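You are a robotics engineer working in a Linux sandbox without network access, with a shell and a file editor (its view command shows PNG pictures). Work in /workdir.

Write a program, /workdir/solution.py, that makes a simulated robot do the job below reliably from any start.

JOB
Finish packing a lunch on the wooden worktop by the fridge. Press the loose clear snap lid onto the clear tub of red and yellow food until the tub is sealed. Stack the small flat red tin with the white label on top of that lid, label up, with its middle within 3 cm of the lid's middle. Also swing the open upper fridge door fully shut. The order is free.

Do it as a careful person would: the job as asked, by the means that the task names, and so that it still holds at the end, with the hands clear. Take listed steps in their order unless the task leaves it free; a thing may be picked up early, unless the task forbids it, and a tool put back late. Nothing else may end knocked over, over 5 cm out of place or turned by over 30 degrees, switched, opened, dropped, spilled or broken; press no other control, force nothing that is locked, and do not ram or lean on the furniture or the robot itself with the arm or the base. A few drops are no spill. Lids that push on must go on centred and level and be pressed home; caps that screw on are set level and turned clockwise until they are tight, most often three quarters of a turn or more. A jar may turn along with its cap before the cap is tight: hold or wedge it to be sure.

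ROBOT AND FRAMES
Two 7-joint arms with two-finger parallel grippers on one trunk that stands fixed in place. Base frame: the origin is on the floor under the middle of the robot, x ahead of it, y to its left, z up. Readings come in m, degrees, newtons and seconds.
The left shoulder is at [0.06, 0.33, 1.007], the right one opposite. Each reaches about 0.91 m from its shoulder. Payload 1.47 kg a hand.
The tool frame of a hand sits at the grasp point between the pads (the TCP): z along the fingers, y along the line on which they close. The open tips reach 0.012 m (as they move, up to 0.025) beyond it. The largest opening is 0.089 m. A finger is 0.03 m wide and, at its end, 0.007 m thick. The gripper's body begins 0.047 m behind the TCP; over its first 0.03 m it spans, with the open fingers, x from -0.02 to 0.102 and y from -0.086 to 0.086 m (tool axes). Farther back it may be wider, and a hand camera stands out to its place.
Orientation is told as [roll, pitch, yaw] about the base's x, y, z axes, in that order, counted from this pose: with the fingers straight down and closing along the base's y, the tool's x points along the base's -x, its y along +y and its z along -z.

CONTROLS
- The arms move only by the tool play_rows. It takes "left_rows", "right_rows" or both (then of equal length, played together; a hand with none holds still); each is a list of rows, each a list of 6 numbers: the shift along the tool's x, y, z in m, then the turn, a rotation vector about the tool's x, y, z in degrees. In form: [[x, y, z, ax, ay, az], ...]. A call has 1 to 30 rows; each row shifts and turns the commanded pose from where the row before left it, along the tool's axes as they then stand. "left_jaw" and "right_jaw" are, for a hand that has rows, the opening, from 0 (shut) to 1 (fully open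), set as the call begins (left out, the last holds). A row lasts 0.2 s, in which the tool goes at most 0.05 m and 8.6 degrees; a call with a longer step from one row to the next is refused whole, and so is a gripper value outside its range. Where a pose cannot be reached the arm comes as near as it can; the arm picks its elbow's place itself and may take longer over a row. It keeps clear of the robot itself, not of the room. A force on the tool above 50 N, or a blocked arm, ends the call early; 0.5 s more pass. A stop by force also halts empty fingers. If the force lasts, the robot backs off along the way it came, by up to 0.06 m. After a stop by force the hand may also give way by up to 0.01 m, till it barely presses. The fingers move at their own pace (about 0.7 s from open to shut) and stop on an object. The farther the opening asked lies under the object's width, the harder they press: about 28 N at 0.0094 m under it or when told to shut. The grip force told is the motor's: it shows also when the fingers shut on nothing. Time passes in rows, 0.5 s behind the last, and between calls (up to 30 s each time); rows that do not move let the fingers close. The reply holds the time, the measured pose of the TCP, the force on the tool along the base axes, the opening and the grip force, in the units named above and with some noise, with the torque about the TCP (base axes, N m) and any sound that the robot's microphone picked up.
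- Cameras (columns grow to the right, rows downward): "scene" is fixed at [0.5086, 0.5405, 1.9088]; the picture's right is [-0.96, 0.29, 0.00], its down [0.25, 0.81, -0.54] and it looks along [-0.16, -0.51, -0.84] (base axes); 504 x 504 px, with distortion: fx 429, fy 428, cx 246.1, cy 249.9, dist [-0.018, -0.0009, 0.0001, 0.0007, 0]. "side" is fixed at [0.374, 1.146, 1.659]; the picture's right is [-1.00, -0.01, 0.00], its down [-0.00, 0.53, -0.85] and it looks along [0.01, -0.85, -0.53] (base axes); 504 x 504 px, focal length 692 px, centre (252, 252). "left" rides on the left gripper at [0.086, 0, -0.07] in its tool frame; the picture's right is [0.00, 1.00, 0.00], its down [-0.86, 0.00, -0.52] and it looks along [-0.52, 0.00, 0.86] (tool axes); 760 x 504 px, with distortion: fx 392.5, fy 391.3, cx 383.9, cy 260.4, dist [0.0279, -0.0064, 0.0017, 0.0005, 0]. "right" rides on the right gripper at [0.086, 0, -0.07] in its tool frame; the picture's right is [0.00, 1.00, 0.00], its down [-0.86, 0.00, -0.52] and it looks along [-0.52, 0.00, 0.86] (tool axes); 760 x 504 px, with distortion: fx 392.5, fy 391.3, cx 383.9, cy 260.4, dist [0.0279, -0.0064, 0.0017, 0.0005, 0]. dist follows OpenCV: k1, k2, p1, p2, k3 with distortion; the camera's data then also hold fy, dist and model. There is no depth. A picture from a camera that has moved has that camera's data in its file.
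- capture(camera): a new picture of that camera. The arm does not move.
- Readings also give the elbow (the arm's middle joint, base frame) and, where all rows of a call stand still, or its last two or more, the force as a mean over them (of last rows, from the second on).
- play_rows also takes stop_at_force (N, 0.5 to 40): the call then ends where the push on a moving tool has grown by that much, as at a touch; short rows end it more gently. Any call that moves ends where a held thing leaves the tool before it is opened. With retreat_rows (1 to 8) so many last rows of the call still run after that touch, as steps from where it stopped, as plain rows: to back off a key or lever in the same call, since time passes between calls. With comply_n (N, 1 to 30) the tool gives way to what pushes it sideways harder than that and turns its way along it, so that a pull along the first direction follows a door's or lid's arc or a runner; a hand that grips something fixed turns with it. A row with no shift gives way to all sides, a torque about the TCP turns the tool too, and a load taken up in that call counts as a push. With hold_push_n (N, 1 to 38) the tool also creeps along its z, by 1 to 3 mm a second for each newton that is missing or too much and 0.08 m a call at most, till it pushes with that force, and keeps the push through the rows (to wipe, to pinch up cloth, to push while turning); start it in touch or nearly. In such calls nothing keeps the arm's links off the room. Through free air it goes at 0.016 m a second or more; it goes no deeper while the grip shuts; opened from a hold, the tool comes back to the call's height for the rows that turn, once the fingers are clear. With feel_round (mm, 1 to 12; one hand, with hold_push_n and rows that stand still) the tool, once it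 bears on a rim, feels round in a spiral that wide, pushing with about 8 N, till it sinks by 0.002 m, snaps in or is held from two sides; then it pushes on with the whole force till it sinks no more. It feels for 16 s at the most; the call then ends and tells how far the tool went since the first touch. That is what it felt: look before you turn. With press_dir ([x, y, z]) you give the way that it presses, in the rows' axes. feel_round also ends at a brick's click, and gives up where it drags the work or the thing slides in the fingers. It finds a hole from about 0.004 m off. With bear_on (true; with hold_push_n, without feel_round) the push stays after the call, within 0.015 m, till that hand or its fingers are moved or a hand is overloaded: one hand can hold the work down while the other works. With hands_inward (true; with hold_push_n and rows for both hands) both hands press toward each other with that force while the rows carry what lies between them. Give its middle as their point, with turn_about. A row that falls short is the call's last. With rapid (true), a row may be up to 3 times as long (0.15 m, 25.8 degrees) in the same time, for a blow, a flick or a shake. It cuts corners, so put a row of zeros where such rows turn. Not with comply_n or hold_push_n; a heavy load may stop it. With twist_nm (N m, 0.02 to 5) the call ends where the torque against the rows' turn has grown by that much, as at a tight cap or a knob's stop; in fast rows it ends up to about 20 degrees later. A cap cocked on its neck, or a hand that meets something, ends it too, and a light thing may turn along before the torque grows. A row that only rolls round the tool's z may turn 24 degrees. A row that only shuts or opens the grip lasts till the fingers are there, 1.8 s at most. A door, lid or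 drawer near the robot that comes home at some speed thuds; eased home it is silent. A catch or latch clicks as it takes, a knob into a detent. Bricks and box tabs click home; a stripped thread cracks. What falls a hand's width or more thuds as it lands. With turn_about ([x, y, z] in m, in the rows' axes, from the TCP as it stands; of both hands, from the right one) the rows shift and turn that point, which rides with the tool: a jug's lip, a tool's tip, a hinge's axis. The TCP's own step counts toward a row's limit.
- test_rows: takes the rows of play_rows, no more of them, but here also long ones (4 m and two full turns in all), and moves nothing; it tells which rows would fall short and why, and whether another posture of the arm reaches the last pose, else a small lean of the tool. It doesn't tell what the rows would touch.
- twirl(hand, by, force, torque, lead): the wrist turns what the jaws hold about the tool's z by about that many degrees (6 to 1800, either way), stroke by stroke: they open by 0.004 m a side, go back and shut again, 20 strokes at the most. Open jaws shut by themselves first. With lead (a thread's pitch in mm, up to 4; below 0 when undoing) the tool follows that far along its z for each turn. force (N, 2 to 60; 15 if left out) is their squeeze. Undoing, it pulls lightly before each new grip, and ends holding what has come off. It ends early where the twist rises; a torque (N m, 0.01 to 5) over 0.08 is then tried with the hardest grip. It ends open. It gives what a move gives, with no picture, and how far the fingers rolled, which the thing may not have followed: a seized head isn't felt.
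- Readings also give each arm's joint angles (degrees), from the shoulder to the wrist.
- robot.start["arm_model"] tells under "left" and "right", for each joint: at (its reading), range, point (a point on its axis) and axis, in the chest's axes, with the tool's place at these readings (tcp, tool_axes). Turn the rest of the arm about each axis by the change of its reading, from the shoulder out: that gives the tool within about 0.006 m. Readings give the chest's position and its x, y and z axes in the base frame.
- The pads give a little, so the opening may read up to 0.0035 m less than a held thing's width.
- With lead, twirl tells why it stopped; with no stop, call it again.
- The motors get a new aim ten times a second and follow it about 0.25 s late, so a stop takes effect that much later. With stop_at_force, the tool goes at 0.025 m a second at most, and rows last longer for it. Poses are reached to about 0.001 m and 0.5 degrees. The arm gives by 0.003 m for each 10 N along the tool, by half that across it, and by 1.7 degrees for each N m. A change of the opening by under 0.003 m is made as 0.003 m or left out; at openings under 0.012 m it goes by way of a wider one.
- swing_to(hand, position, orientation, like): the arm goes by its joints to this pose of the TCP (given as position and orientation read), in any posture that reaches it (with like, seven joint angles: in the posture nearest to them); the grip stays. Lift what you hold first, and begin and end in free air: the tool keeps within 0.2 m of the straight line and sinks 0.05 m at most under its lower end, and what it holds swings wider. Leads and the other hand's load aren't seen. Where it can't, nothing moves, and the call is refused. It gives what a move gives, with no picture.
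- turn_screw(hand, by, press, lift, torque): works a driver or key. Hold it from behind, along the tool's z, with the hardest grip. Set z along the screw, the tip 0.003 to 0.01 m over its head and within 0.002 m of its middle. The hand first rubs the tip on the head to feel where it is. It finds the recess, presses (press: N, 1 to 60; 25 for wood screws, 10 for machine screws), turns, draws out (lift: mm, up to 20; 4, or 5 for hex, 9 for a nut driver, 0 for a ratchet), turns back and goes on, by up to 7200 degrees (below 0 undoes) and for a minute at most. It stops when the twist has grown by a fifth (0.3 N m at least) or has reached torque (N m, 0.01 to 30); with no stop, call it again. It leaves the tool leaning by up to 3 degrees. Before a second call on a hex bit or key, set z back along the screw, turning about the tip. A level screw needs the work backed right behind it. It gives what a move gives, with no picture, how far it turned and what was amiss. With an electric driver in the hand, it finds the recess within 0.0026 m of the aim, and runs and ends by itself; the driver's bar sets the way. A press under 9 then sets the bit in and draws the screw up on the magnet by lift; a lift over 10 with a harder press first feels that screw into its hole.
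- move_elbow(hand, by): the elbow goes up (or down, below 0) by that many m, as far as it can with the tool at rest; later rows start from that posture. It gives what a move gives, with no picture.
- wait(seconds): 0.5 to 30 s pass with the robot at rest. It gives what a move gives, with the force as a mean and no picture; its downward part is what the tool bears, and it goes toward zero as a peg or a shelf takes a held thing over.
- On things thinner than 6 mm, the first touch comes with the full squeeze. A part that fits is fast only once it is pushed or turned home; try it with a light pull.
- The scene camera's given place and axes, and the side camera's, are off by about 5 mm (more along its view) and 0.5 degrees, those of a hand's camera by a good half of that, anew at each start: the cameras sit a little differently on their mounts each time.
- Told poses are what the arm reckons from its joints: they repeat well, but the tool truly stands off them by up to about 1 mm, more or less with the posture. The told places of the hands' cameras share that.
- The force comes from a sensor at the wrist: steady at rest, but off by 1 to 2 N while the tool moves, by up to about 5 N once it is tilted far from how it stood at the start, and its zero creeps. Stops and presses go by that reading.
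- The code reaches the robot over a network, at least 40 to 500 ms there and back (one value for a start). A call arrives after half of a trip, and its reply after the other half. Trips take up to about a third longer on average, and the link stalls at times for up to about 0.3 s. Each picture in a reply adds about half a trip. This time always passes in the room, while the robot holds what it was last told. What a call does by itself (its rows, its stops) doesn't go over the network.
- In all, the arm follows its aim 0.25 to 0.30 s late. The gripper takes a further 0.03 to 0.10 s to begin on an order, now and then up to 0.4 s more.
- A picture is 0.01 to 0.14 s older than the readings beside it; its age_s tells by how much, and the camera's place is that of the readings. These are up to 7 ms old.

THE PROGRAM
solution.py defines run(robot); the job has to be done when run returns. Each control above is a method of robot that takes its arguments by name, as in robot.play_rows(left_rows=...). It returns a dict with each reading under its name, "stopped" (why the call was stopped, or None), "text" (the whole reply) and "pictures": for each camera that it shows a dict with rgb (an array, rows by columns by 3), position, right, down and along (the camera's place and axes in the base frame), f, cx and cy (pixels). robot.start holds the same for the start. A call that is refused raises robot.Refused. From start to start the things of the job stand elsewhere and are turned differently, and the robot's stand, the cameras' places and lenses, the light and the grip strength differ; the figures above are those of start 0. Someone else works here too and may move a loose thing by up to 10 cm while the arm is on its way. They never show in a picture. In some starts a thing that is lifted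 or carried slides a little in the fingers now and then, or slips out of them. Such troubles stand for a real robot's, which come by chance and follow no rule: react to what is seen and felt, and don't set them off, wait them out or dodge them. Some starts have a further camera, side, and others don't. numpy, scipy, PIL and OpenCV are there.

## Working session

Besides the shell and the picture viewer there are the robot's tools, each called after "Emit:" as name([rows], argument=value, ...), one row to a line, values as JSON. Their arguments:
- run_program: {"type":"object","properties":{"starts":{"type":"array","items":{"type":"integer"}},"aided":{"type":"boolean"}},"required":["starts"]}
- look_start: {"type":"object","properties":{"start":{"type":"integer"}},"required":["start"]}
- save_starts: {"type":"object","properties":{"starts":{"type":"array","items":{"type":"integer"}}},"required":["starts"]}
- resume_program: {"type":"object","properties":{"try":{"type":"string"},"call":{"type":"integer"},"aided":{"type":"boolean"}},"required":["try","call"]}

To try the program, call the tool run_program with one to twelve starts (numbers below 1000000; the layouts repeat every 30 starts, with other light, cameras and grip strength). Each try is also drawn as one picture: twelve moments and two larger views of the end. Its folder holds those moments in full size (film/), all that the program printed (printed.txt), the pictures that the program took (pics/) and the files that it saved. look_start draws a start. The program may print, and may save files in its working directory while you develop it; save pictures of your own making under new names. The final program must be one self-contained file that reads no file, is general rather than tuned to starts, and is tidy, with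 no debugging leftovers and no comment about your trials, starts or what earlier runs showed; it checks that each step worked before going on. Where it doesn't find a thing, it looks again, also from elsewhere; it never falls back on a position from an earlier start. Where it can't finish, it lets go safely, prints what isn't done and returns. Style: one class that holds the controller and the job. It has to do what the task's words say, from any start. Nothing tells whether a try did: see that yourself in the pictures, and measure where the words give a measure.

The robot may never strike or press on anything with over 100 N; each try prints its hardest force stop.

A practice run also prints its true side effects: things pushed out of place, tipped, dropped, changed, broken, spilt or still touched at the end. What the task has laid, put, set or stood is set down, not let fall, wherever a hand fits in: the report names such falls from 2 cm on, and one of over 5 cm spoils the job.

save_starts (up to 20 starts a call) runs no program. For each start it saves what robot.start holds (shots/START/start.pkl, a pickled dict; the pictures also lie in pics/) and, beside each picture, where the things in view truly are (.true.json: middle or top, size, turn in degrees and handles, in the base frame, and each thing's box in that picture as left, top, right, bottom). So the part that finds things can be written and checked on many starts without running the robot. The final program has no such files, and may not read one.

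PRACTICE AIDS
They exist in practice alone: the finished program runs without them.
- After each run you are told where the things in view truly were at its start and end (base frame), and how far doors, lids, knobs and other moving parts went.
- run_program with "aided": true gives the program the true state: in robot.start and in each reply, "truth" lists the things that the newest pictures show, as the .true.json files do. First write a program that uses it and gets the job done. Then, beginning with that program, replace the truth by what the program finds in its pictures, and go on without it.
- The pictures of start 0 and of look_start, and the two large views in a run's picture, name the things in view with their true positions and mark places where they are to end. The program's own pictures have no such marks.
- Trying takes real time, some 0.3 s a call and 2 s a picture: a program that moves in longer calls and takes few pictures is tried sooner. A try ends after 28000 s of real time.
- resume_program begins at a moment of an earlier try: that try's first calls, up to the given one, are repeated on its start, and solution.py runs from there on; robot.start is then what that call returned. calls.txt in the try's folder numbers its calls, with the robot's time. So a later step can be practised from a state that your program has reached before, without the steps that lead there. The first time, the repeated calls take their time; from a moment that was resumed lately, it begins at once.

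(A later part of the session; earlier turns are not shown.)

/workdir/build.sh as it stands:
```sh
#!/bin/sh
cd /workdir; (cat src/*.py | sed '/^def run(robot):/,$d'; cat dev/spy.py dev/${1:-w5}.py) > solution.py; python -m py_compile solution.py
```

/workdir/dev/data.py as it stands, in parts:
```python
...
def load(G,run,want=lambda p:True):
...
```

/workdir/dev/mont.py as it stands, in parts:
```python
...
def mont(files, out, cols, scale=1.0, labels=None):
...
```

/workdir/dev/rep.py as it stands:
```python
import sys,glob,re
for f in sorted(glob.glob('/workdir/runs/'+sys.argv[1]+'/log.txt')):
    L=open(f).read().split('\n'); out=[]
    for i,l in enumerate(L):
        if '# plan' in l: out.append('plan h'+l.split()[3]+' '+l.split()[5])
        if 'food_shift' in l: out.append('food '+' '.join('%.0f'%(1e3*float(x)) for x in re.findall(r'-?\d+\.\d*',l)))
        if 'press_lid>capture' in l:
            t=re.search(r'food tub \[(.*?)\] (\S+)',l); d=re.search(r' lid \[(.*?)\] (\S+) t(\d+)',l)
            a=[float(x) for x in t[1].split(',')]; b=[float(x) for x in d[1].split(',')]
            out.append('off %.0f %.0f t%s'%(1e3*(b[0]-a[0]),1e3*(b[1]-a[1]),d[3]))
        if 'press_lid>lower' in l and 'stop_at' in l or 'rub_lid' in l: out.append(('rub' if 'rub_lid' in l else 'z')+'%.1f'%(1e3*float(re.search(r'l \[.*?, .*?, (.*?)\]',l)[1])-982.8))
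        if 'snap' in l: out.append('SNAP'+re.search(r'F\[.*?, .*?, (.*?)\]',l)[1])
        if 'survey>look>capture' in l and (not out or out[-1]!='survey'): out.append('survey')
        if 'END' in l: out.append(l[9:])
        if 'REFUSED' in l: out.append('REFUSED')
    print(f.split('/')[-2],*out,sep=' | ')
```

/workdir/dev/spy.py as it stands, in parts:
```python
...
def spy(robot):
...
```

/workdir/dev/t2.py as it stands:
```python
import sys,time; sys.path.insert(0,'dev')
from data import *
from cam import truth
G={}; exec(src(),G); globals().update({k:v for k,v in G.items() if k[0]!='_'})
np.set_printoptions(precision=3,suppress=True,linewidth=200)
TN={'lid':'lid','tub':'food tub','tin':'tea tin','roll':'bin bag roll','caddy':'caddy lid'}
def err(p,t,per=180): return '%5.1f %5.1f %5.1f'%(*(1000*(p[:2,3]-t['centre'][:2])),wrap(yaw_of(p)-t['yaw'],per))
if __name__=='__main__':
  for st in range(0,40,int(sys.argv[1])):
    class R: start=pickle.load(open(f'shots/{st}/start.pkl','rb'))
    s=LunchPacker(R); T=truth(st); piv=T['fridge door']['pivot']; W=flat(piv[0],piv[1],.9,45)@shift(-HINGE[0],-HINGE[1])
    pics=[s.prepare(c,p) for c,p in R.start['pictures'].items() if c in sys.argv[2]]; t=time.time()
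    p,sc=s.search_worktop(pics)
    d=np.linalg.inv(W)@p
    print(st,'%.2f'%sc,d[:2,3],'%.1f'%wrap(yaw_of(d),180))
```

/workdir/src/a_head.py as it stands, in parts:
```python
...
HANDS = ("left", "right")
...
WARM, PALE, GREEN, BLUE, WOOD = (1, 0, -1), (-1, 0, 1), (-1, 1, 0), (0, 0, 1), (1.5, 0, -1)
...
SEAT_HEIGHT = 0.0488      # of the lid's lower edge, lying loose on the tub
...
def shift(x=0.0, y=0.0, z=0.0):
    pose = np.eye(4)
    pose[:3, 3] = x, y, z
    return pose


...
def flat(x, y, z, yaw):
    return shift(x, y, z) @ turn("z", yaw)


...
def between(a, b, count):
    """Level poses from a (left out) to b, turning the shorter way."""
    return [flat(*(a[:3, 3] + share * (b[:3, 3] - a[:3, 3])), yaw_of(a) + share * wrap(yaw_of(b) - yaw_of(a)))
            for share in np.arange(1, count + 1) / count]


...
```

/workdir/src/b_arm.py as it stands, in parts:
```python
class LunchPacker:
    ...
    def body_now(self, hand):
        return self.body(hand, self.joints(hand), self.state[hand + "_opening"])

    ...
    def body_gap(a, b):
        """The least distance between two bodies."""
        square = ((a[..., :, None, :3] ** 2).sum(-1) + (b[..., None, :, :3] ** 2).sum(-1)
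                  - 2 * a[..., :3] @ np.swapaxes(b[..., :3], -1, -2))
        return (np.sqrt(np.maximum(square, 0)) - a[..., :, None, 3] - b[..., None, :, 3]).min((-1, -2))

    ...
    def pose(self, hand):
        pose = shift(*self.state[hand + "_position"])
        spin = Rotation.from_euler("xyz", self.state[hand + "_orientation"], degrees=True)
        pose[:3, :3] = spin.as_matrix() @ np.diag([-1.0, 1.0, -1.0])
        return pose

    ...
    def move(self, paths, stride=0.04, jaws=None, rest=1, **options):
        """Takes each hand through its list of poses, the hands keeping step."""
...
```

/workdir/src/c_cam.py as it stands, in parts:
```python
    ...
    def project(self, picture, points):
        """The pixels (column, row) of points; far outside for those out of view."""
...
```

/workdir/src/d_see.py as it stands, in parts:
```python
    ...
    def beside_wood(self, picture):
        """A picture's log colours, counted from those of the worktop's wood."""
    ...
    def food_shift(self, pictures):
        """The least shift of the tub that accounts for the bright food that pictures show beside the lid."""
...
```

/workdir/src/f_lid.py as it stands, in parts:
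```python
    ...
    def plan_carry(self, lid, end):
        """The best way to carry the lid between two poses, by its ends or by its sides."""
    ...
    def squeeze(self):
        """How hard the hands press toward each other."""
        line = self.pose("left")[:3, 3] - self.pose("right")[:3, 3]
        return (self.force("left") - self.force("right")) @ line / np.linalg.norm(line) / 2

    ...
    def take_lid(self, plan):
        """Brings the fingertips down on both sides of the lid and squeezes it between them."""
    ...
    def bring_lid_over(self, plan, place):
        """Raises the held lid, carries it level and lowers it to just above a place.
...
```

```bash
cd /workdir; python dev/rep.py '029*'; cat dev/lg.sh; grep -n "move_lid\|release_lid\|take_lid\|# plan" runs/029_start127/log.txt | cut -c1-260 | head -50; grep -h see_door runs/029*/log.txt | grep '#' | tr '\n' ' '
```

```text
029_start127 | survey | plan h0.09 45>128 | REFUSED | REFUSED | survey | REFUSED | REFUSED | survey | REFUSED | REFUSED | REFUSED | REFUSED | REFUSED | REFUSED | REFUSED | REFUSED | REFUSED | REFUSED | REFUSED | REFUSED | REFUSED | REFUSED | REFUSED | REFUSED | REFUSED | REFUSED | REFUSED | REFUSED | REFUSED | REFUSED | REFUSED | REFUSED | REFUSED | REFUSED | REFUSED | REFUSED | REFUSED | REFUSED | REFUSED | REFUSED | REFUSED | REFUSED | REFUSED | REFUSED | REFUSED | REFUSED | REFUSED | REFUSED | REFUSED | REFUSED | REFUSED | REFUSED | REFUSED | REFUSED | REFUSED | REFUSED | REFUSED | REFUSED | REFUSED | REFUSED | REFUSED | REFUSED | REFUSED | REFUSED | REFUSED | REFUSED | REFUSED | REFUSED | REFUSED | REFUSED | REFUSED | REFUSED | REFUSED | REFUSED | REFUSED | REFUSED | REFUSED | REFUSED | REFUSED | REFUSED | REFUSED | REFUSED | REFUSED | REFUSED | survey | REFUSED | REFUSED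 | survey | REFUSED | REFUSED | survey | REFUSED | REFUSED | survey | REFUSED | REFUSED | survey | REFUSED | REFUSED | survey | REFUSED | REFUSED | REFUSED | REFUSED | REFUSED | REFUSED | REFUSED | REFUSED | REFUSED | REFUSED | REFUSED | REFUSED | REFUSED | REFUSED | REFUSED | REFUSED | REFUSED | REFUSED | REFUSED | REFUSED | REFUSED | REFUSED | REFUSED | REFUSED | REFUSED | REFUSED | REFUSED | REFUSED | REFUSED | REFUSED | REFUSED | REFUSED | REFUSED | REFUSED | REFUSED | REFUSED | REFUSED | REFUSED | REFUSED | REFUSED | REFUSED | REFUSED | REFUSED | REFUSED | REFUSED | REFUSED | REFUSED | REFUSED | REFUSED | REFUSED | REFUSED | REFUSED | REFUSED | REFUSED | REFUSED | REFUSED | REFUSED | REFUSED | REFUSED | REFUSED | REFUSED | REFUSED | REFUSED | REFUSED | REFUSED | REFUSED | REFUSED | REFUSED | REFUSED | REFUSED | REFUSED | REFUSED | REFUSED | REFUSED | 1290 s
029_start128 | survey | plan h0.09 45>107 | food 0 0 -0 -0 | off -1 -1 t2 | z1.9 | rub-0.6 | SNAP27.0 | 641 s
029_start129 | survey | plan h0.09 45>112 | food 0 0 -2 0 | off -2 -1 t2 | z2.3 | rub0.1 | SNAP26.7 | 675 s
029_start130 | survey | plan h0.062 135>71 | plan h0.062 70>29 | food -60 -30 -0 0 | off 0 0 t0 | z-0.1 | SNAP20.9 | 818 s
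029_start131 | survey | plan h0.062 135>120 | food 0 0 -1 -1 | off 0 1 t0 | z-0.4 | SNAP29.9 | survey | 798 s
029_start132 | survey | plan h0.09 45>76 | food 0 0 -0 1 | off -2 -2 t3 | z3.1 | rub-0.3 | SNAP32.7 | 759 s
#!/bin/sh
# lg.sh run from to : compact log without swings
awk -v a=$2 -v b=$3 '{ if ($1 ~ /^[0-9]+$/) n=$1; if (n>=a && n<=b) print }' /workdir/runs/$1/log.txt | grep -v 'swing_to  *[lr] .*o0.[0-9]*   dq' | sed 's/attempt>//; s/seal_tub>//; s/stack_tin>//; s/carry_lid>//; s/>move play_rows//; s/food tub/tub/; s/tea tin/tin/; s/ \[0.9, 0.9[0-9]*\]//g; s/, /,/g; s/stopped in row/STOP/; s/>capture//; s/: the force on the tool changed.*//' | cut -c1-${4:-170}
60:   # plan half 0.09 psi 45>128 [0.4526 0.2006 0.9488] [-0. -0.  0.] [ -3.  -0. -90.]
71:51 t97 attempt>seal_tub>carry>carry_lid>take_lid>move play_rows  l [0.4109, 0.4118, 0.9453] F[-0.3, -0.1, 0.3] o0.0451 r [0.2578, 0.2577, 0.9468] F[-0.4, -0.6, 0.2] o0.0000   
72:52 t99 attempt>seal_tub>carry>carry_lid>take_lid>move play_rows {'stop_at_force': 5} l [0.4105, 0.4122, 0.9254] F[-0.3, -0.2, 0.1] o0.0451 r [0.258, 0.2576, 0.9269] F[-0.5, -0.3, 0.3] o0.0000   
73:53 t100 attempt>seal_tub>carry>carry_lid>take_lid>move play_rows  l [0.4072, 0.4085, 0.9245] F[-0.1, 0.1, 0.2] o0.0451 r [0.2616, 0.2607, 0.9272] F[-0.5, -0.5, 0.2] o0.0000   
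74:54 t103 attempt>seal_tub>carry>carry_lid>take_lid play_rows {'hold_push_n': 11.0} l [0.4067, 0.4081, 0.9278] F[6.6, 9.0, -0.1] o0.0451 r [0.262, 0.2625, 0.9274] F[-6.5, -10.2, 3.9] o0.0000   
75:55 t104 attempt>seal_tub>carry>carry_lid>take_lid wait  l [0.4067, 0.4081, 0.9278] F[6.7, 9.0, 0.1] o0.0451 r [0.262, 0.2626, 0.9274] F[-6.5, -10.0, 3.8] o0.0000   
76:56 t106 attempt>seal_tub>carry>carry_lid>bring_lid_over>move_lid>move play_rows  l [0.4062, 0.4084, 0.9692] F[4.8, 5.8, -0.2] o0.0451 r [0.2616, 0.2625, 0.9673] F[-5.3, -6.8, 0.0] o0.0000   
77:57 t108 attempt>seal_tub>carry>carry_lid>bring_lid_over>move_lid>move play_rows  l [0.4063, 0.4083, 1.0131] F[5.9, 7.0, -0.1] o0.0451 r [0.262, 0.2623, 1.0126] F[-6.7, -7.5, 0.3] o0.0000   
78:58 t110 attempt>seal_tub>carry>carry_lid>bring_lid_over>move_lid>move play_rows  l [0.4075, 0.4054, 1.0124] F[5.7, 8.1, 0.1] o0.0451 r [0.2856, 0.2399, 1.0122] F[-6.2, -8.5, 0.1] o0.0000   
79:59 t112 attempt>seal_tub>carry>carry_lid>bring_lid_over>move_lid>move play_rows  l [0.4065, 0.3997, 1.0127] F[5.3, 9.0, 0.1] o0.0451 r [0.3095, 0.2187, 1.0116] F[-5.7, -9.7, 0.0] o0.0000   
80:60 t114 attempt>seal_tub>carry>carry_lid>bring_lid_over>move_lid>move play_rows  l [0.4038, 0.3925, 1.013] F[4.3, 7.5, 0.1] o0.0451 r [0.3344, 0.1993, 1.0133] F[-4.7, -8.6, -0.1] o0.0000   
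81:61 t116 attempt>seal_tub>carry>carry_lid>bring_lid_over>move_lid>move play_rows  l [0.4018, 0.383, 1.0122] F[3.1, 8.1, 0.3] o0.0451 r [0.3614, 0.1817, 1.0116] F[-3.6, -8.8, 0.3] o0.0000   
82:62 t118 attempt>seal_tub>carry>carry_lid>bring_lid_over>move_lid>move play_rows  l [0.3978, 0.3684, 1.0116] F[0.0, -0.2, 0.1] o0.0451 r [0.3865, 0.1708, 1.015] F[-0.4, -0.4, 0.2] o0.0000   
83:63 t119 attempt>seal_tub>carry>carry_lid>release_lid>move play_rows  l [0.3991, 0.3741, 1.0124] F[-0.1, -0.3, 0.4] o0.0451 r [0.386, 0.1657, 1.0149] F[-0.3, -0.4, 0.1] o0.0000   
84:64 t121 attempt>seal_tub>carry>carry_lid>release_lid>move play_rows  l [0.3987, 0.3744, 1.0624] F[0.0, -0.4, 0.2] o0.0451 r [0.3859, 0.1653, 1.0655] F[-0.3, -0.5, 0.2] o0.0000   
   # see_door 35.0    # see_door 34.5    # see_door None    # see_door None    # see_door 35.25    # see_door 34.5    # see_door None    # see_door None    # see_door 35.75    # see_door 34.0    # see_door None    # see_door None    # see_door 35.5    # see_door 35.0    # see_door None    # see_door None    # see_door 34.0    # see_door 32.44444444444444    # see_door None    # see_door None    # see_door 35.5    # see_door 35.25    # see_door None    # see_door None 
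```

View /workdir/runs/029_start127/film.png

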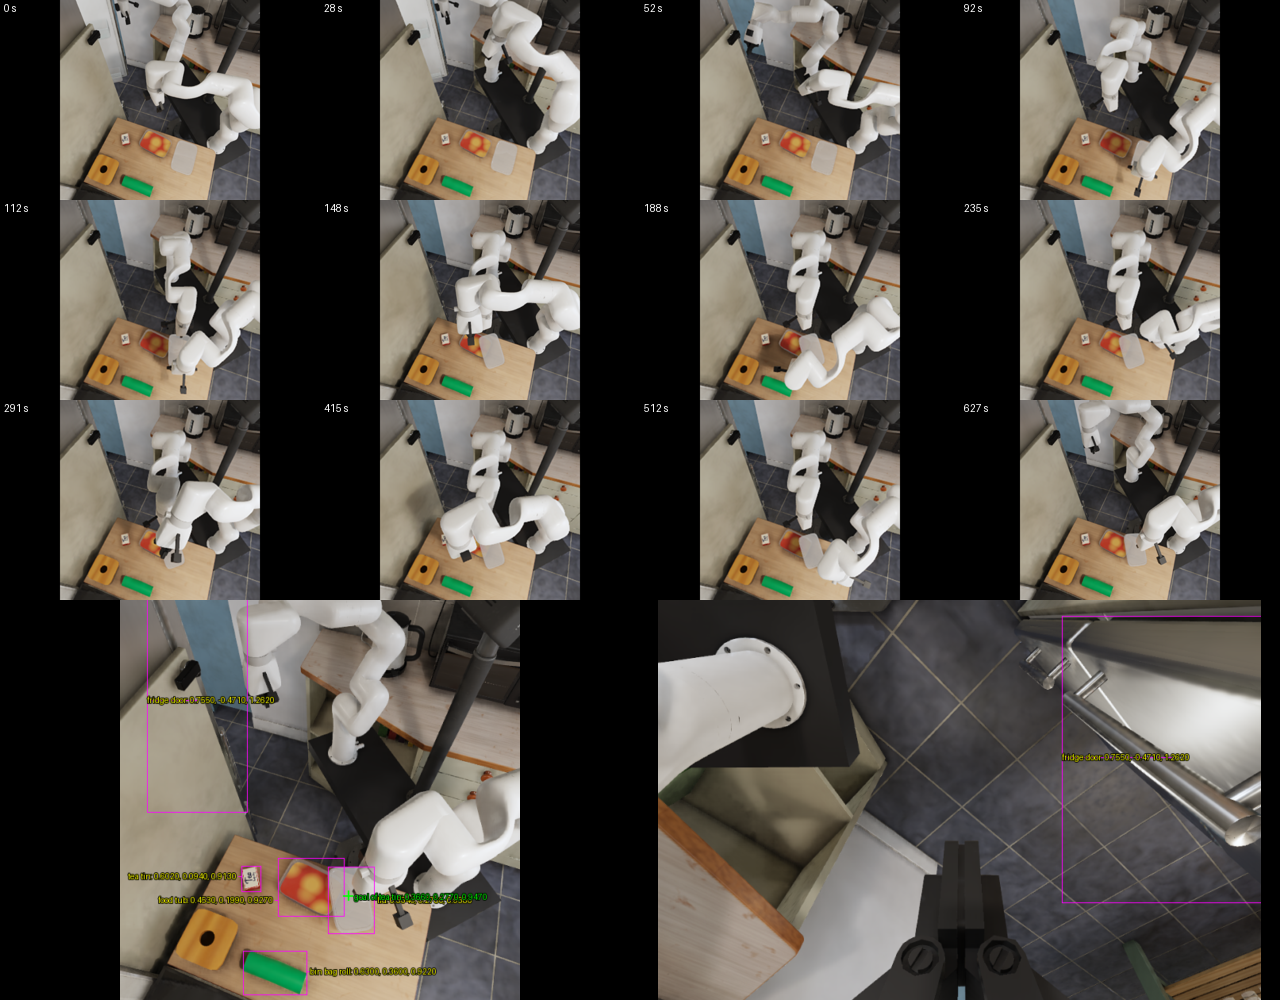

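```bash
cd /workdir && sed -n 58,66p runs/029_start127/calls.txt | cut -c1-900; ls runs/029_start127; grep REFUSED runs/029_start127/log.txt | cut -d' ' -f5- | cut -c1-200 | sort | uniq -c | sort -rn | head -5; sh dev/lg.sh 029_start127 64 90; grep -n "tin" runs/029_start131/log.txt | grep -v "search\|refine\|swing" | tail -32 | cut -c1-220
```

```text
58 110.1 s play_rows
59 112.0 s play_rows
60 114.0 s play_rows
61 115.8 s play_rows
62 117.8 s play_rows
63 119.3 s play_rows
64 121.1 s play_rows
65 123.2 s play_rows
66 126.0 s swing_to
calls.txt
data.pkl
film
film.png
log.txt
pics
printed.txt
solution.py
    164 it found no way there; nothing moved
64 t121 carry>release_lid  l [0.3987,0.3744,1.0624] F[0.0,-0.4,0.2] o0.0451 r [0.3859,0.1653,1.0655] F[-0.3,-0.5,0.2] o0.0000   
65 t123 survey>look>set_jaw  l [0.3988,0.3744,1.0623] F[0.1,-0.7,0.3] o0.0000   
67 survey>look>travel>swing swing_to REFUSED it found no way there; nothing moved
68 survey>look>travel>swing swing_to REFUSED it found no way there; nothing moved
70 survey>look left tub [0.453,0.199,0.927] -53.0 t0 tin [0.602,0.094,0.913] -101.0 t0 lid [0.387,0.277,0.945] 82.0 t25 [0.895,0.995]
72 survey>look left tub [0.453,0.199,0.927] -53.0 t0 tin [0.602,0.094,0.913] -101.0 t0 lid [0.387,0.277,0.945] 82.0 t25 [0.895,0.995]
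74 survey>look>travel>swing swing_to REFUSED it found no way there; nothing moved
75 survey>look>travel>swing swing_to REFUSED it found no way there; nothing moved
79 survey>look left tub [0.453,0.199,0.927] -53.0 t0 tin [0.602,0.094,0.913] -101.0 t0 lid [0.387,0.277,0.945] 82.0 t25 [0.895,0.995]
   # search worktop [0.5157 0.2999 0.9   ] 45.5 score 0.46
   # search lid [0.3717 0.2609 0.9   ] 75.5 score 0.27
   # search tub [0.4527 0.2009 0.9   ] 127.8 score 0.60
   # search tin [0.6037 0.0959 0.9   ] 79.5 score 0.78
   # search roll [0.6297 0.3659 0.9   ] 135.4 score 0.89
   # search caddy [0.7527 0.2189 0.9   ] 135.1 score 0.60
   # search lid [0.3807 0.2789 0.9488] 77.6 score 0.21
   # refine lid [0.3728 0.2592 0.9   ] 78.9 c0.50 tub [0.4521 0.2    0.9   ] 127.5 c0.47 tin [0.5995 0.0955 0.9   ] 78.9 c0.98 worktop [0.5157 0.2998 0.9   ] 45.0 c0.78
80 survey>find_things>align_scene scene tub [0.453,0.199,0.927] -53.0 t0 tin [0.602,0.094,0.913] -101.0 t0 lid [0.387,0.277,0.945] 82.0 t25 [0.895,0.995]
   # search worktop [0.5157 0.2998 0.9   ] 45.5 score 0.49
   # refine lid [0.3734 0.2608 0.9   ] 78.5 c0.62 tub [0.4521 0.2    0.9   ] 127.5 c0.46 tin [0.5995 0.0954 0.9   ] 78.8 c1.00 worktop [0.5157 0.2999 0.9   ] 45.1 c0.88
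85 measure>look>travel>swing swing_to REFUSED it found no way there; nothing moved
89 measure>look>travel>swing swing_to REFUSED it found no way there; nothing moved
90 measure>look>travel>swing swing_to REFUSED it found no way there; nothing moved
176:147 t245 attempt>stack_tin>take_tin>move play_rows  l [0.6323, -0.0664, 0.9649] F[-0.4, 0.0, -0.2] o0.0581   
177:148 t248 attempt>stack_tin>take_tin>move play_rows {'stop_at_force': 5} l [0.6321, -0.0658, 0.9292] F[-0.4, -0.2, -0.1] o0.0581   
178:149 t250 attempt>stack_tin>take_tin>move play_rows  l [0.6327, -0.0668, 0.9302] F[-0.3, -0.1, 0.7] o0.0459   
179:150 t252 attempt>stack_tin>carry_tin>bring_tin_over>move play_rows  l [0.6325, -0.0667, 1.0135] F[-0.2, 0.0, -0.4] o0.0340 stopped in row 7 (left hand): the held thing left the tool; the commanded pose is now the mea
180:151 t255 attempt>stack_tin>release_tin>set_jaw>move play_rows  l [0.6326, -0.0667, 1.014] F[-0.4, 0.0, -0.4] o0.0581   
181:152 t257 attempt>stack_tin>release_tin>move play_rows  l [0.632, -0.0664, 1.058] F[-0.5, -0.3, -0.5] o0.0581   
185:156 attempt>survey>look>capture left food tub [0.525, 0.124, 0.927] -150.0 t0 [0.9, 0.953] tea tin [0.656, -0.042, 0.913] -84.0 t0 [0.9, 0.926] lid [0.525, 0.124, 0.952] 31.0 t0 [0.947, 0.957]
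187:158 attempt>survey>look>capture left food tub [0.525, 0.124, 0.927] -150.0 t0 [0.9, 0.953] tea tin [0.656, -0.042, 0.913] -84.0 t0 [0.9, 0.926] lid [0.525, 0.124, 0.952] 31.0 t0 [0.947, 0.957]
190:161 attempt>survey>look>capture left food tub [0.525, 0.124, 0.927] -150.0 t0 [0.9, 0.953] tea tin [0.656, -0.042, 0.913] -84.0 t0 [0.9, 0.926] lid [0.525, 0.124, 0.952] 31.0 t0 [0.947, 0.957]
200:162 attempt>survey>find_things>align_scene>capture scene food tub [0.525, 0.124, 0.927] -150.0 t0 [0.9, 0.953] tea tin [0.656, -0.042, 0.913] -84.0 t0 [0.9, 0.926] lid [0.525, 0.124, 0.952] 31.0 t0 [0.947, 0.957]
204:164 attempt>stack_tin>measure>look>capture left food tub [0.525, 0.124, 0.927] -150.0 t0 [0.9, 0.953] tea tin [0.656, -0.042, 0.913] -84.0 t0 [0.9, 0.926] lid [0.525, 0.124, 0.952] 31.0 t0 [0.947, 0.957]
207:167 attempt>stack_tin>measure>look>capture left food tub [0.525, 0.124, 0.927] -150.0 t0 [0.9, 0.953] tea tin [0.656, -0.042, 0.913] -84.0 t0 [0.9, 0.926] lid [0.525, 0.124, 0.952] 31.0 t0 [0.947, 0.957]
209:169 attempt>stack_tin>measure>look>capture left food tub [0.525, 0.124, 0.927] -150.0 t0 [0.9, 0.953] tea tin [0.656, -0.042, 0.913] -84.0 t0 [0.9, 0.926] lid [0.525, 0.124, 0.952] 31.0 t0 [0.947, 0.957]
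212:172 attempt>stack_tin>measure>look>capture left food tub [0.525, 0.124, 0.927] -150.0 t0 [0.9, 0.953] tea tin [0.656, -0.042, 0.913] -84.0 t0 [0.9, 0.926] lid [0.525, 0.124, 0.952] 31.0 t0 [0.947, 0.957]
216:   # tin plan left 0.046 [24. -0.  0.]
218:174 t304 attempt>stack_tin>take_tin>set_jaw>move play_rows  l [0.6177, -0.0563, 1.0508] F[-0.2, 0.0, -0.1] o0.0581   
220:176 attempt>stack_tin>take_tin>capture left food tub [0.525, 0.124, 0.927] -150.0 t0 [0.9, 0.953] tea tin [0.656, -0.042, 0.913] -84.0 t0 [0.9, 0.926] lid [0.525, 0.124, 0.952] 31.0 t0 [0.947, 0.957]
222:177 t309 attempt>stack_tin>take_tin>move play_rows  l [0.6571, -0.0364, 0.9667] F[-0.4, -0.1, 0.1] o0.0581   
223:178 t311 attempt>stack_tin>take_tin>move play_rows {'stop_at_force': 5} l [0.658, -0.0358, 0.931] F[-0.2, -0.2, 0.4] o0.0581   
224:179 t314 attempt>stack_tin>take_tin>move play_rows  l [0.6581, -0.0358, 0.9315] F[-0.3, -0.4, 0.8] o0.0459   
225:180 t316 attempt>stack_tin>carry_tin>bring_tin_over>move play_rows  l [0.6584, -0.0351, 1.0158] F[-0.5, -0.1, -0.1] o0.0459   
226:181 t320 attempt>stack_tin>carry_tin>bring_tin_over>move play_rows  l [0.5248, 0.1299, 1.0153] F[-0.2, -0.2, 0.0] o0.0459   
227:182 attempt>stack_tin>carry_tin>glance>capture scene food tub [0.525, 0.124, 0.927] -150.0 t0 [0.9, 0.953] tea tin [0.526, 0.124, 0.997] -83.0 t0 [0.984, 1.01] lid [0.525, 0.124, 0.952] 31.0 t0 [0.947, 0.957]
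228:183 attempt>stack_tin>carry_tin>glance>capture left food tub [0.525, 0.124, 0.927] -150.0 t0 [0.9, 0.953] tea tin [0.526, 0.124, 0.997] -83.0 t0 [0.984, 1.01] lid [0.525, 0.124, 0.952] 31.0 t0 [0.947, 0.957]
230:184 t324 attempt>stack_tin>release_tin>lower>move play_rows {'stop_at_force': 3} l [0.525, 0.1294, 0.9885] F[0.0, 0.0, 1.1] o0.0459 stopped in row 9 (left hand): the force on the tool changed by as much as was asked;
231:185 t326 attempt>stack_tin>release_tin>set_jaw>move play_rows  l [0.525, 0.1294, 0.9886] F[-0.3, 0.0, 0.4] o0.0581   
232:186 t328 attempt>stack_tin>release_tin>move play_rows  l [0.5245, 0.1291, 1.0491] F[-0.2, -0.1, 0.0] o0.0581   
234:188 t331 attempt>stack_tin>measure>look>set_jaw>move play_rows  l [0.5244, 0.129, 1.0488] F[-0.4, -0.1, 0.2] o0.0000   
236:190 attempt>stack_tin>measure>look>capture left food tub [0.525, 0.124, 0.927] -150.0 t0 [0.9, 0.953] tea tin [0.525, 0.124, 0.97] -83.0 t0 [0.957, 0.983] lid [0.525, 0.124, 0.952] 31.0 t0 [0.947, 0.957]
239:193 attempt>stack_tin>measure>look>capture left food tub [0.525, 0.124, 0.927] -150.0 t0 [0.9, 0.953] tea tin [0.525, 0.124, 0.97] -83.0 t0 [0.957, 0.983] lid [0.525, 0.124, 0.952] 31.0 t0 [0.947, 0.957]
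241:195 attempt>stack_tin>measure>look>capture left food tub [0.525, 0.124, 0.927] -150.0 t0 [0.9, 0.953] tea tin [0.525, 0.124, 0.97] -83.0 t0 [0.957, 0.983] lid [0.525, 0.124, 0.952] 31.0 t0 [0.947, 0.957]
244:198 attempt>stack_tin>measure>look>capture left food tub [0.525, 0.124, 0.927] -150.0 t0 [0.9, 0.953] tea tin [0.525, 0.124, 0.97] -83.0 t0 [0.957, 0.983] lid [0.525, 0.124, 0.952] 31.0 t0 [0.947, 0.957]
```

```bash
cd /workdir && cat > dev/w10.py <<'E'
def run(robot):
    r,s=spy(robot)
    a,b=flat(.332,.332,.985,45),flat(.4526,.2006,.985,128)
    P=between(a,b,10)
    def show():
        print('%.1f'%s.squeeze(),*['%s %s %s q %s'%(h,s.state[h+'_position'],s.state[h+'_orientation'],s.state[h+'_joint angles']) for h in HANDS],'gap %.3f'%s.body_gap(s.body_now('left'),s.body_now('right')),s.state['text'][:0])
    show(); H={h:np.linalg.inv(P[3])@s.pose(h) for h in HANDS}
    last=P[3]
    for q in between(P[3],P[4],3)+between(P[4],P[5],3):
        s.move({h:[q@np.linalg.inv(last)@s.pose(h)] for h in HANDS},stride=0.012,rest=2); last=q; show()
    print(s.state['text'])
E
./build.sh w10
```

```text
(no output)
```

Emit:
resume_program(try="029_start127", call=61, aided=true)

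```text
start 127: the program ran to its end; ended at 124 s after 6 calls; force stops 0; side effects: food tub/cap is still touched; picture: runs/030_start127/film.png
truly, at the start (base frame, m): fridge door middle [0.669, -0.622, 1.262], turned to 35.0 degrees (shut 0.0, open 112.0); food tub middle [0.453, 0.199, 0.927], turned -53.0 degrees; tea tin middle [0.602, 0.094, 0.913], turned -101.0 degrees; lid middle [0.332, 0.332, 0.905], turned 45.0 degrees; caddy lid middle [0.757, 0.218, 0.968], turned 45.0 degrees; bin bag roll middle [0.63, 0.36, 0.922], turned 135.0 degrees
truly, at the end (base frame, m): fridge door middle [0.755, -0.471, 1.262], turned to 0.0 degrees (shut 0.0, open 112.0); food tub middle [0.453, 0.199, 0.927], turned -53.0 degrees; tea tin middle [0.602, 0.094, 0.913], turned -101.0 degrees; lid middle [0.406, 0.251, 0.99], turned 96.0 degrees; bin bag roll middle [0.63, 0.36, 0.922], turned 135.0 degrees; utensil unit top drawer middle [0.505, 0.346, 0.767], slid to 0.0 (shut 0.0, open 0.384); caddy lid middle [0.757, 0.218, 0.968], turned 45.0 degrees; tea bag caddy middle [0.757, 0.218, 0.931], turned 45.0 degrees
truly, parts that move: fridge door turns from 0 (shut) to 112 (open) degrees: 35 at the start, -0 to 35 on the way, 0 at the end; utensil unit top drawer slides from 0 (shut) to 384 (open) mm: 0 at the start, 0 to 0 on the way, 0 at the end; utensil unit middle drawer slides from 0 (shut) to 384 (open) mm: 0 at the start, 0 to 0 on the way, 0 at the end
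8.9 left [0.402, 0.3832, 1.0121] [-0.1, 1.5, -102.0] q [-17.6, -26.3, 8.1, 134.4, 2.3, 71.2, 67.0] right [0.3613, 0.1817, 1.0115] [-2.3, 0.3, 168.0] q [56.4, 21.7, 3.8, 81.9, -1.0, 74.2, 72.1] gap 0.065 
9.6 left [0.4008, 0.38, 1.0121] [0.1, 1.3, -99.1] q [-17.9, -26.7, 8.7, 134.8, 2.9, 71.2, 69.9] right [0.3704, 0.1766, 1.0119] [-1.9, 0.3, 170.8] q [55.3, 22.2, 3.9, 81.0, -1.1, 75.0, 68.3] gap 0.065 
8.5 left [0.3995, 0.3759, 1.0117] [-0.1, 1.2, -96.2] q [-18.3, -26.9, 9.5, 134.8, 3.3, 71.6, 72.9] right [0.3795, 0.1712, 1.012] [-2.2, 0.5, 173.9] q [54.2, 21.9, 4.0, 81.4, -1.0, 74.5, 64.2] gap 0.066 
9.2 left [0.3984, 0.3717, 1.012] [-0.1, 1.1, -93.5] q [-18.5, -27.2, 10.2, 134.9, 3.7, 71.8, 75.9] right [0.3886, 0.1663, 1.0124] [-2.0, 0.5, 176.3] q [53.1, 22.4, 4.1, 80.7, -1.1, 75.0, 60.8] gap 0.066 
8.7 left [0.3975, 0.3678, 1.0121] [-0.1, 1.0, -90.9] q [-18.8, -27.6, 10.9, 135.1, 4.2, 71.9, 78.7] right [0.3986, 0.162, 1.0127] [-2.2, 0.3, 179.2] q [51.8, 22.7, 4.2, 80.1, -0.7, 75.2, 56.7] gap 0.066 
9.3 left [0.396, 0.3632, 1.0118] [0.1, 1.0, -88.3] q [-19.0, -28.1, 11.7, 135.5, 4.7, 71.9, 81.7] right [0.4078, 0.1572, 1.0123] [-2.2, 0.7, -177.9] q [50.9, 23.0, 4.3, 79.9, -1.0, 75.1, 53.0] gap 0.066 
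7.8 left [0.3942, 0.3583, 1.0119] [0.1, 1.2, -85.3] q [-19.4, -28.7, 12.7, 135.8, 5.1, 72.2, 85.1] right [0.4168, 0.1536, 1.0121] [-2.0, 0.6, -175.3] q [49.9, 23.7, 4.5, 78.7, -1.0, 75.7, 49.4] gap 0.065 
t: 123.9
left_position: [0.3942, 0.3583, 1.0119]
left_orientation: [0.1, 1.2, -85.3]
left_contact_force: [0.6, 7.7, 0.5]
left_mean force: [0.65, 8.26, 0.37]
left_wrist_torque: [0.16, -0.02, 0.23]
left_opening: 0.0451
left_grasp_force: 0.5
left_joint angles: [-19.4, -28.7, 12.7, 135.8, 5.1, 72.2, 85.1]
left_elbow: [-0.027, 0.2871, 1.289]
right_position: [0.4168, 0.1536, 1.0121]
right_orientation: [-2.0, 0.6, -175.3]
right_contact_force: [-1.2, -8.1, 0.2]
right_mean force: [-1.02, -9.03, 0.2]
right_wrist_torque: [-0.12, -0.08, 0.08]
right_opening: 0.0
right_grasp_force: 22.7
right_joint angles: [49.9, 23.7, 4.5, 78.7, -1.0, 75.7, 49.4]
right_elbow: [0.164, -0.201, 1.2538]
left joints allow a turn about the tool's z of: [340.0, -140.0]
right joints allow a turn about the tool's z of: [130.0, -240.0]
chest position: [-0.0001, 0.0001, 1.0069]
chest axes: [[1.0, 0.0, 0.0], [0.0, 1.0, 0.0], [0.0, 0.0, 1.0]]
```

```bash
cd /workdir && cat > dev/mkres.py <<'E'
# mkres.py run n : prints code that restores worktop, things and mounts as of the first picture at/after call n
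import sys,pickle,numpy as np
d=pickle.load(open(f'/workdir/runs/{sys.argv[1]}/data.pkl','rb')); p=[p for p in d['log'] if p['n']>=int(sys.argv[2])][0]
print('def restore(s):')
print('    s.worktop=np.array(%r)'%p['worktop'].tolist())
print('    s.things={k:np.array(v) for k,v in %r.items()}'%{k:v.tolist() for k,v in p['things'].items()})
print('    s.mount={k:np.array(v) for k,v in %r.items()}'%{k:v.tolist() for k,v in p['mount'].items()})
print('    s.door_angle=0.0; s.surveyed=True')
E
sh dev/lg.sh 029_start127 44 51; (python dev/mkres.py 029_start127 50; cat <<'E'
def run(robot):
    r,s=spy(robot); restore(s)
    plan,m=s.plan_carry(s.things['lid'],s.things['tub']@shift(z=SEAT_HEIGHT))
    ml=s.move_lid
    def f(*a,**k):
        ml(*a,**k); print('%.1f'%s.squeeze(),*['%s %s T%s'%(h,s.state[h+'_position'],s.state[h+'_wrist_torque']) for h in HANDS])
    s.move_lid=f
    s.take_lid(plan); s.bring_lid_over(plan,plan['end'])
E
) > dev/w10.py; ./build.sh w10
```

```text
48 carry>glance scene tub [0.453,0.199,0.927] -53.0 t0 tin [0.602,0.094,0.913] -101.0 t0 lid [0.332,0.332,0.905] 45.0 t0
49 carry>glance left tub [0.453,0.199,0.927] -53.0 t0 tin [0.602,0.094,0.913] -101.0 t0 lid [0.332,0.332,0.905] 45.0 t0
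50 carry>glance right tub [0.453,0.199,0.927] -53.0 t0 tin [0.602,0.094,0.913] -101.0 t0 lid [0.332,0.332,0.905] 45.0 t0
   # search lid [0.3349 0.3324 0.9   ] 46.1 score 0.40
51 t97 carry>take_lid  l [0.4109,0.4118,0.9453] F[-0.3,-0.1,0.3] o0.0451 r [0.2578,0.2577,0.9468] F[-0.4,-0.6,0.2] o0.0000   
```

Emit:
resume_program(try="029_start127", call=50, aided=true)

```text
start 127: the program ran to its end; ended at 130 s after 19 calls; force stops 0; side effects: food tub/cap is still touched; picture: runs/031_start127/film.png
truly, at the start (base frame, m): fridge door middle [0.669, -0.622, 1.262], turned to 35.0 degrees (shut 0.0, open 112.0); food tub middle [0.453, 0.199, 0.927], turned -53.0 degrees; tea tin middle [0.602, 0.094, 0.913], turned -101.0 degrees; lid middle [0.332, 0.332, 0.905], turned 45.0 degrees; caddy lid middle [0.757, 0.218, 0.968], turned 45.0 degrees; bin bag roll middle [0.63, 0.36, 0.922], turned 135.0 degrees
truly, at the end (base frame, m): fridge door middle [0.755, -0.471, 1.262], turned to 0.0 degrees (shut 0.0, open 112.0); food tub middle [0.453, 0.199, 0.927], turned -53.0 degrees; tea tin middle [0.602, 0.094, 0.913], turned -101.0 degrees; lid middle [0.453, 0.199, 0.964], turned 127.0 degrees; utensil unit top drawer middle [0.505, 0.346, 0.767], slid to 0.0 (shut 0.0, open 0.384); bin bag roll middle [0.63, 0.36, 0.922], turned 135.0 degrees; caddy lid middle [0.757, 0.218, 0.968], turned 45.0 degrees; tea bag caddy middle [0.757, 0.218, 0.931], turned 45.0 degrees
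truly, parts that move: fridge door turns from 0 (shut) to 112 (open) degrees: 35 at the start, -0 to 35 on the way, 0 at the end; utensil unit top drawer slides from 0 (shut) to 384 (open) mm: 0 at the start, 0 to 0 on the way, 0 at the end; utensil unit middle drawer slides from 0 (shut) to 384 (open) mm: 0 at the start, 0 to 0 on the way, 0 at the end
7.5 left [0.4057, 0.4087, 0.9694] T[0.15, -0.14, -0.14] right [0.2611, 0.2621, 0.9678] T[-0.08, 0.03, -0.03]
9.3 left [0.4075, 0.4081, 1.0126] T[0.15, -0.19, -0.25] right [0.2623, 0.2622, 1.0116] T[-0.1, 0.08, -0.06]
10.1 left [0.408, 0.4055, 1.0134] T[0.25, -0.13, -0.11] right [0.2859, 0.2396, 1.0117] T[-0.11, 0.03, -0.03]
9.9 left [0.4064, 0.3997, 1.0129] T[0.16, -0.16, -0.04] right [0.3097, 0.2184, 1.0115] T[-0.13, 0.05, -0.02]
10.7 left [0.4049, 0.3925, 1.0129] T[0.25, -0.13, 0.14] right [0.3347, 0.1993, 1.0117] T[-0.1, 0.05, -0.03]
10.0 left [0.4019, 0.3836, 1.0119] T[0.23, -0.11, 0.27] right [0.3614, 0.1814, 1.0116] T[-0.1, 0.0, 0.0]
8.7 left [0.3988, 0.3716, 1.0122] T[0.18, -0.04, 0.24] right [0.3871, 0.1659, 1.0123] T[-0.1, -0.01, 0.02]
9.3 left [0.3964, 0.3581, 1.0133] T[0.19, -0.04, 0.25] right [0.4141, 0.1534, 1.0119] T[-0.13, -0.03, 0.02]
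9.1 left [0.3922, 0.3435, 1.0125] T[0.17, 0.01, 0.25] right [0.4388, 0.1436, 1.0118] T[-0.12, -0.02, 0.02]
8.0 left [0.3909, 0.3243, 1.0125] T[0.23, 0.04, 0.23] right [0.4656, 0.133, 1.0119] T[-0.13, -0.07, 0.0]
8.7 left [0.3892, 0.3057, 1.0135] T[0.18, 0.03, 0.24] right [0.4897, 0.1267, 1.0128] T[-0.08, -0.13, -0.01]
8.5 left [0.3878, 0.2838, 1.0128] T[0.16, 0.08, 0.24] right [0.5135, 0.1214, 1.0116] T[-0.06, -0.2, 0.02]
8.3 left [0.3889, 0.2835, 0.9984] T[0.18, 0.1, 0.18] right [0.5131, 0.1207, 0.9979] T[-0.06, -0.15, -0.04]
7.4 left [0.3885, 0.284, 0.9859] T[0.18, 0.09, 0.19] right [0.513, 0.1213, 0.9845] T[-0.01, -0.15, -0.03]
```

```bash
cd /workdir && cat > dev/t25.py <<'E'
from t20 import *
import glob
def cases():
  for f in sorted(glob.glob('runs/'+(sys.argv[1] if len(sys.argv)>1 else '029*')+'/data.pkl')):
    run=f.split('/')[1]; s,pics=load(G,run,lambda p:('excursion' in p['tag'] or 'tub_below' in p['tag']) and p['camera']!='side')
    for k in range(0,len(pics),3):
        g=pics[k:k+3]; at(s,g[-1]); t=np.array(g[-1]['truth']['food tub']['centre'][:2])-s.things['tub'][:2,3]
        yield run,s,g,t
if __name__=='__main__':
    for run,s,g,t in cases():
        t0=time.time(); print(run,g[0]['n'],'true',(t*100).round(),'all',s.food_shift(g)*100,'scene',s.food_shift(g[:1])*100,'left',s.food_shift(g[1:2])*100,'right',s.food_shift(g[2:])*100,'tilt',g[-1]['truth']['lid']['tilt'],'%.1fs'%(time.time()-t0))
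E
python dev/t25.py
```

```text
029_start128 65 true [ 8. -4.] all [ 7. -3.] scene [ 7. -2.] left [0. 0.] right [0. 0.] tilt 1 0.2s
029_start128 72 true [3. 1.] all [2. 1.] scene [2. 0.] left [2. 1.] right [0. 0.] tilt 1 0.2s
029_start128 79 true [2. 4.] all [2. 2.] scene [2. 1.] left [2. 2.] right [0. 0.] tilt 1 0.3s
029_start128 86 true [-1.  3.] all [0. 0.] scene [0. 0.] left [0. 0.] right [0. 0.] tilt 1 0.2s
029_start128 94 true [-0. -0.] all [0. 0.] scene [0. 0.] left [0. 0.] right [0. 0.] tilt 0 0.1s
029_start129 70 true [ 1. -1.] all [ 0. -1.] scene [0. 0.] left [0. 0.] right [ 0. -1.] tilt 1 0.1s
029_start129 77 true [9. 1.] all [8. 2.] scene [6. 2.] left [7. 4.] right [6. 4.] tilt 1 0.4s
029_start129 84 true [1. 2.] all [1. 1.] scene [0. 0.] left [1. 1.] right [0. 0.] tilt 1 0.2s
029_start129 91 true [-1.  4.] all [0. 2.] scene [-1.  1.] left [0. 2.] right [0. 0.] tilt 1 0.3s
029_start129 98 true [-5.  4.] all [-4.  1.] scene [-1.  1.] left [-4.  1.] right [-2. -1.] tilt 1 0.2s
029_start129 106 true [-0.  0.] all [0. 0.] scene [0. 0.] left [0. 0.] right [0. 0.] tilt 1 0.1s
029_start130 112 true [6. 2.] all [3. 2.] scene [0. 0.] left [3. 2.] right [0. 0.] tilt 1 0.3s
029_start130 119 true [2. 4.] all [0. 0.] scene [0. 0.] left [0. 0.] right [0. 0.] tilt 1 0.1s
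029_start130 126 true [-2.  6.] all [-2.  4.] scene [-2.  4.] left [0. 0.] right [0. 0.] tilt 1 0.1s
029_start130 133 true [-5.  3.] all [-7. -3.] scene [0. 0.] left [0. 0.] right [-7. -3.] tilt 1 0.3s
029_start130 140 true [-2. -1.] all [-7. -4.] scene [0. 0.] left [0. 0.] right [-7. -4.] tilt 2 0.3s
029_start130 147 true [ 1. -3.] all [-6. -5.] scene [0. 0.] left [0. 0.] right [-6. -5.] tilt 2 0.2s
029_start130 154 true [ 3. -1.] all [ 1. -2.] scene [0. 0.] left [ 2. -1.] right [0. 0.] tilt 1 0.2s
029_start130 162 true [-0.  0.] all [-6. -3.] scene [0. 0.] left [0. 0.] right [-6. -3.] tilt 1 0.2s
029_start131 67 true [ 5. -7.] all [ 6. -6.] scene [ 3. -7.] left [0. 0.] right [ 6. -6.] tilt 2 0.6s
029_start131 74 true [ 2. -0.] all [0. 0.] scene [0. 0.] left [0. 0.] right [0. 0.] tilt 1 0.1s
029_start131 81 true [2. 2.] all [1. 1.] scene [1. 1.] left [0. 0.] right [0. 0.] tilt 1 0.1s
029_start131 88 true [1. 9.] all [0. 6.] scene [1. 4.] left [-1.  6.] right [0. 0.] tilt 1 0.4s
029_start131 95 true [-1.  1.] all [0. 0.] scene [0. 0.] left [0. 0.] right [0. 0.] tilt 1 0.2s
029_start131 103 true [-0. -0.] all [0. 0.] scene [0. 0.] left [0. 0.] right [0. 0.] tilt 0 0.1s
029_start132 63 true [6. 7.] all [6. 5.] scene [5. 3.] left [6. 5.] right [0. 0.] tilt 1 0.5s
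029_start132 70 true [-0.  5.] all [-1.  2.] scene [0. 0.] left [-1.  2.] right [0. 0.] tilt 0 0.2s
029_start132 77 true [-2.  2.] all [-2.  0.] scene [0. 0.] left [-2.  0.] right [0. 0.] tilt 1 0.2s
029_start132 84 true [-2.  0.] all [-1.  0.] scene [0. 0.] left [0. 0.] right [-1.  0.] tilt 1 0.1s
029_start132 91 true [ 0. -2.] all [0. 0.] scene [0. 0.] left [0. 0.] right [0. 0.] tilt 1 0.1s
029_start132 98 true [ 4. -4.] all [0. 0.] scene [0. 0.] left [0. 0.] right [0. 0.] tilt 1 0.1s
029_start132 105 true [2. 0.] all [ 1. -1.] scene [0. 0.] left [ 1. -1.] right [0. 0.] tilt 0 0.1s
029_start132 113 true [-0.  0.] all [0. 0.] scene [0. 0.] left [0. 0.] right [0. 0.] tilt 1 0.1s
```

```bash
cd /workdir && cat > dev/t26.py <<'E'
from t20 import *
ims=[];lab=[]
for a in sys.argv[1:]:
    run,n=a.split(':'); n=int(n); s,pics=load(G,run,lambda p:n<=p['n']<=n+3)
    for p in pics:
        at(s,p); c=s.beside_wood(p); food=(c@WARM>0.6)&(c[...,0]>-0.6); im=p['rgb'][...,::-1].copy()
        im[p['clear']==0]//=2
        cv2.drawContours(im,cv2.findContours(food.astype(np.uint8),cv2.RETR_LIST,cv2.CHAIN_APPROX_NONE)[0],-1,(255,255,0),1)
        if p['camera'] in('scene','side'):
            s.mount.setdefault('side',np.zeros(6)); x,y=s.project(p,s.things['tub'][None,:3,3])[0].astype(int); im=cv2.copyMakeBorder(im,150,150,150,150,0); im=cv2.resize(im[y+150-84:y+150+84,x+150-127:x+150+127],(760,504))
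        ims.append(im); lab.append('%s:%d'%(run[9:],p['n']))
mont(ims,'/tmp/m.png',4,0.48,lab)
E
python dev/t26.py 029_start130:119 029_start132:98 029_start130:140 029_start128:86 029_start130:112
```

```text
(no output)
```

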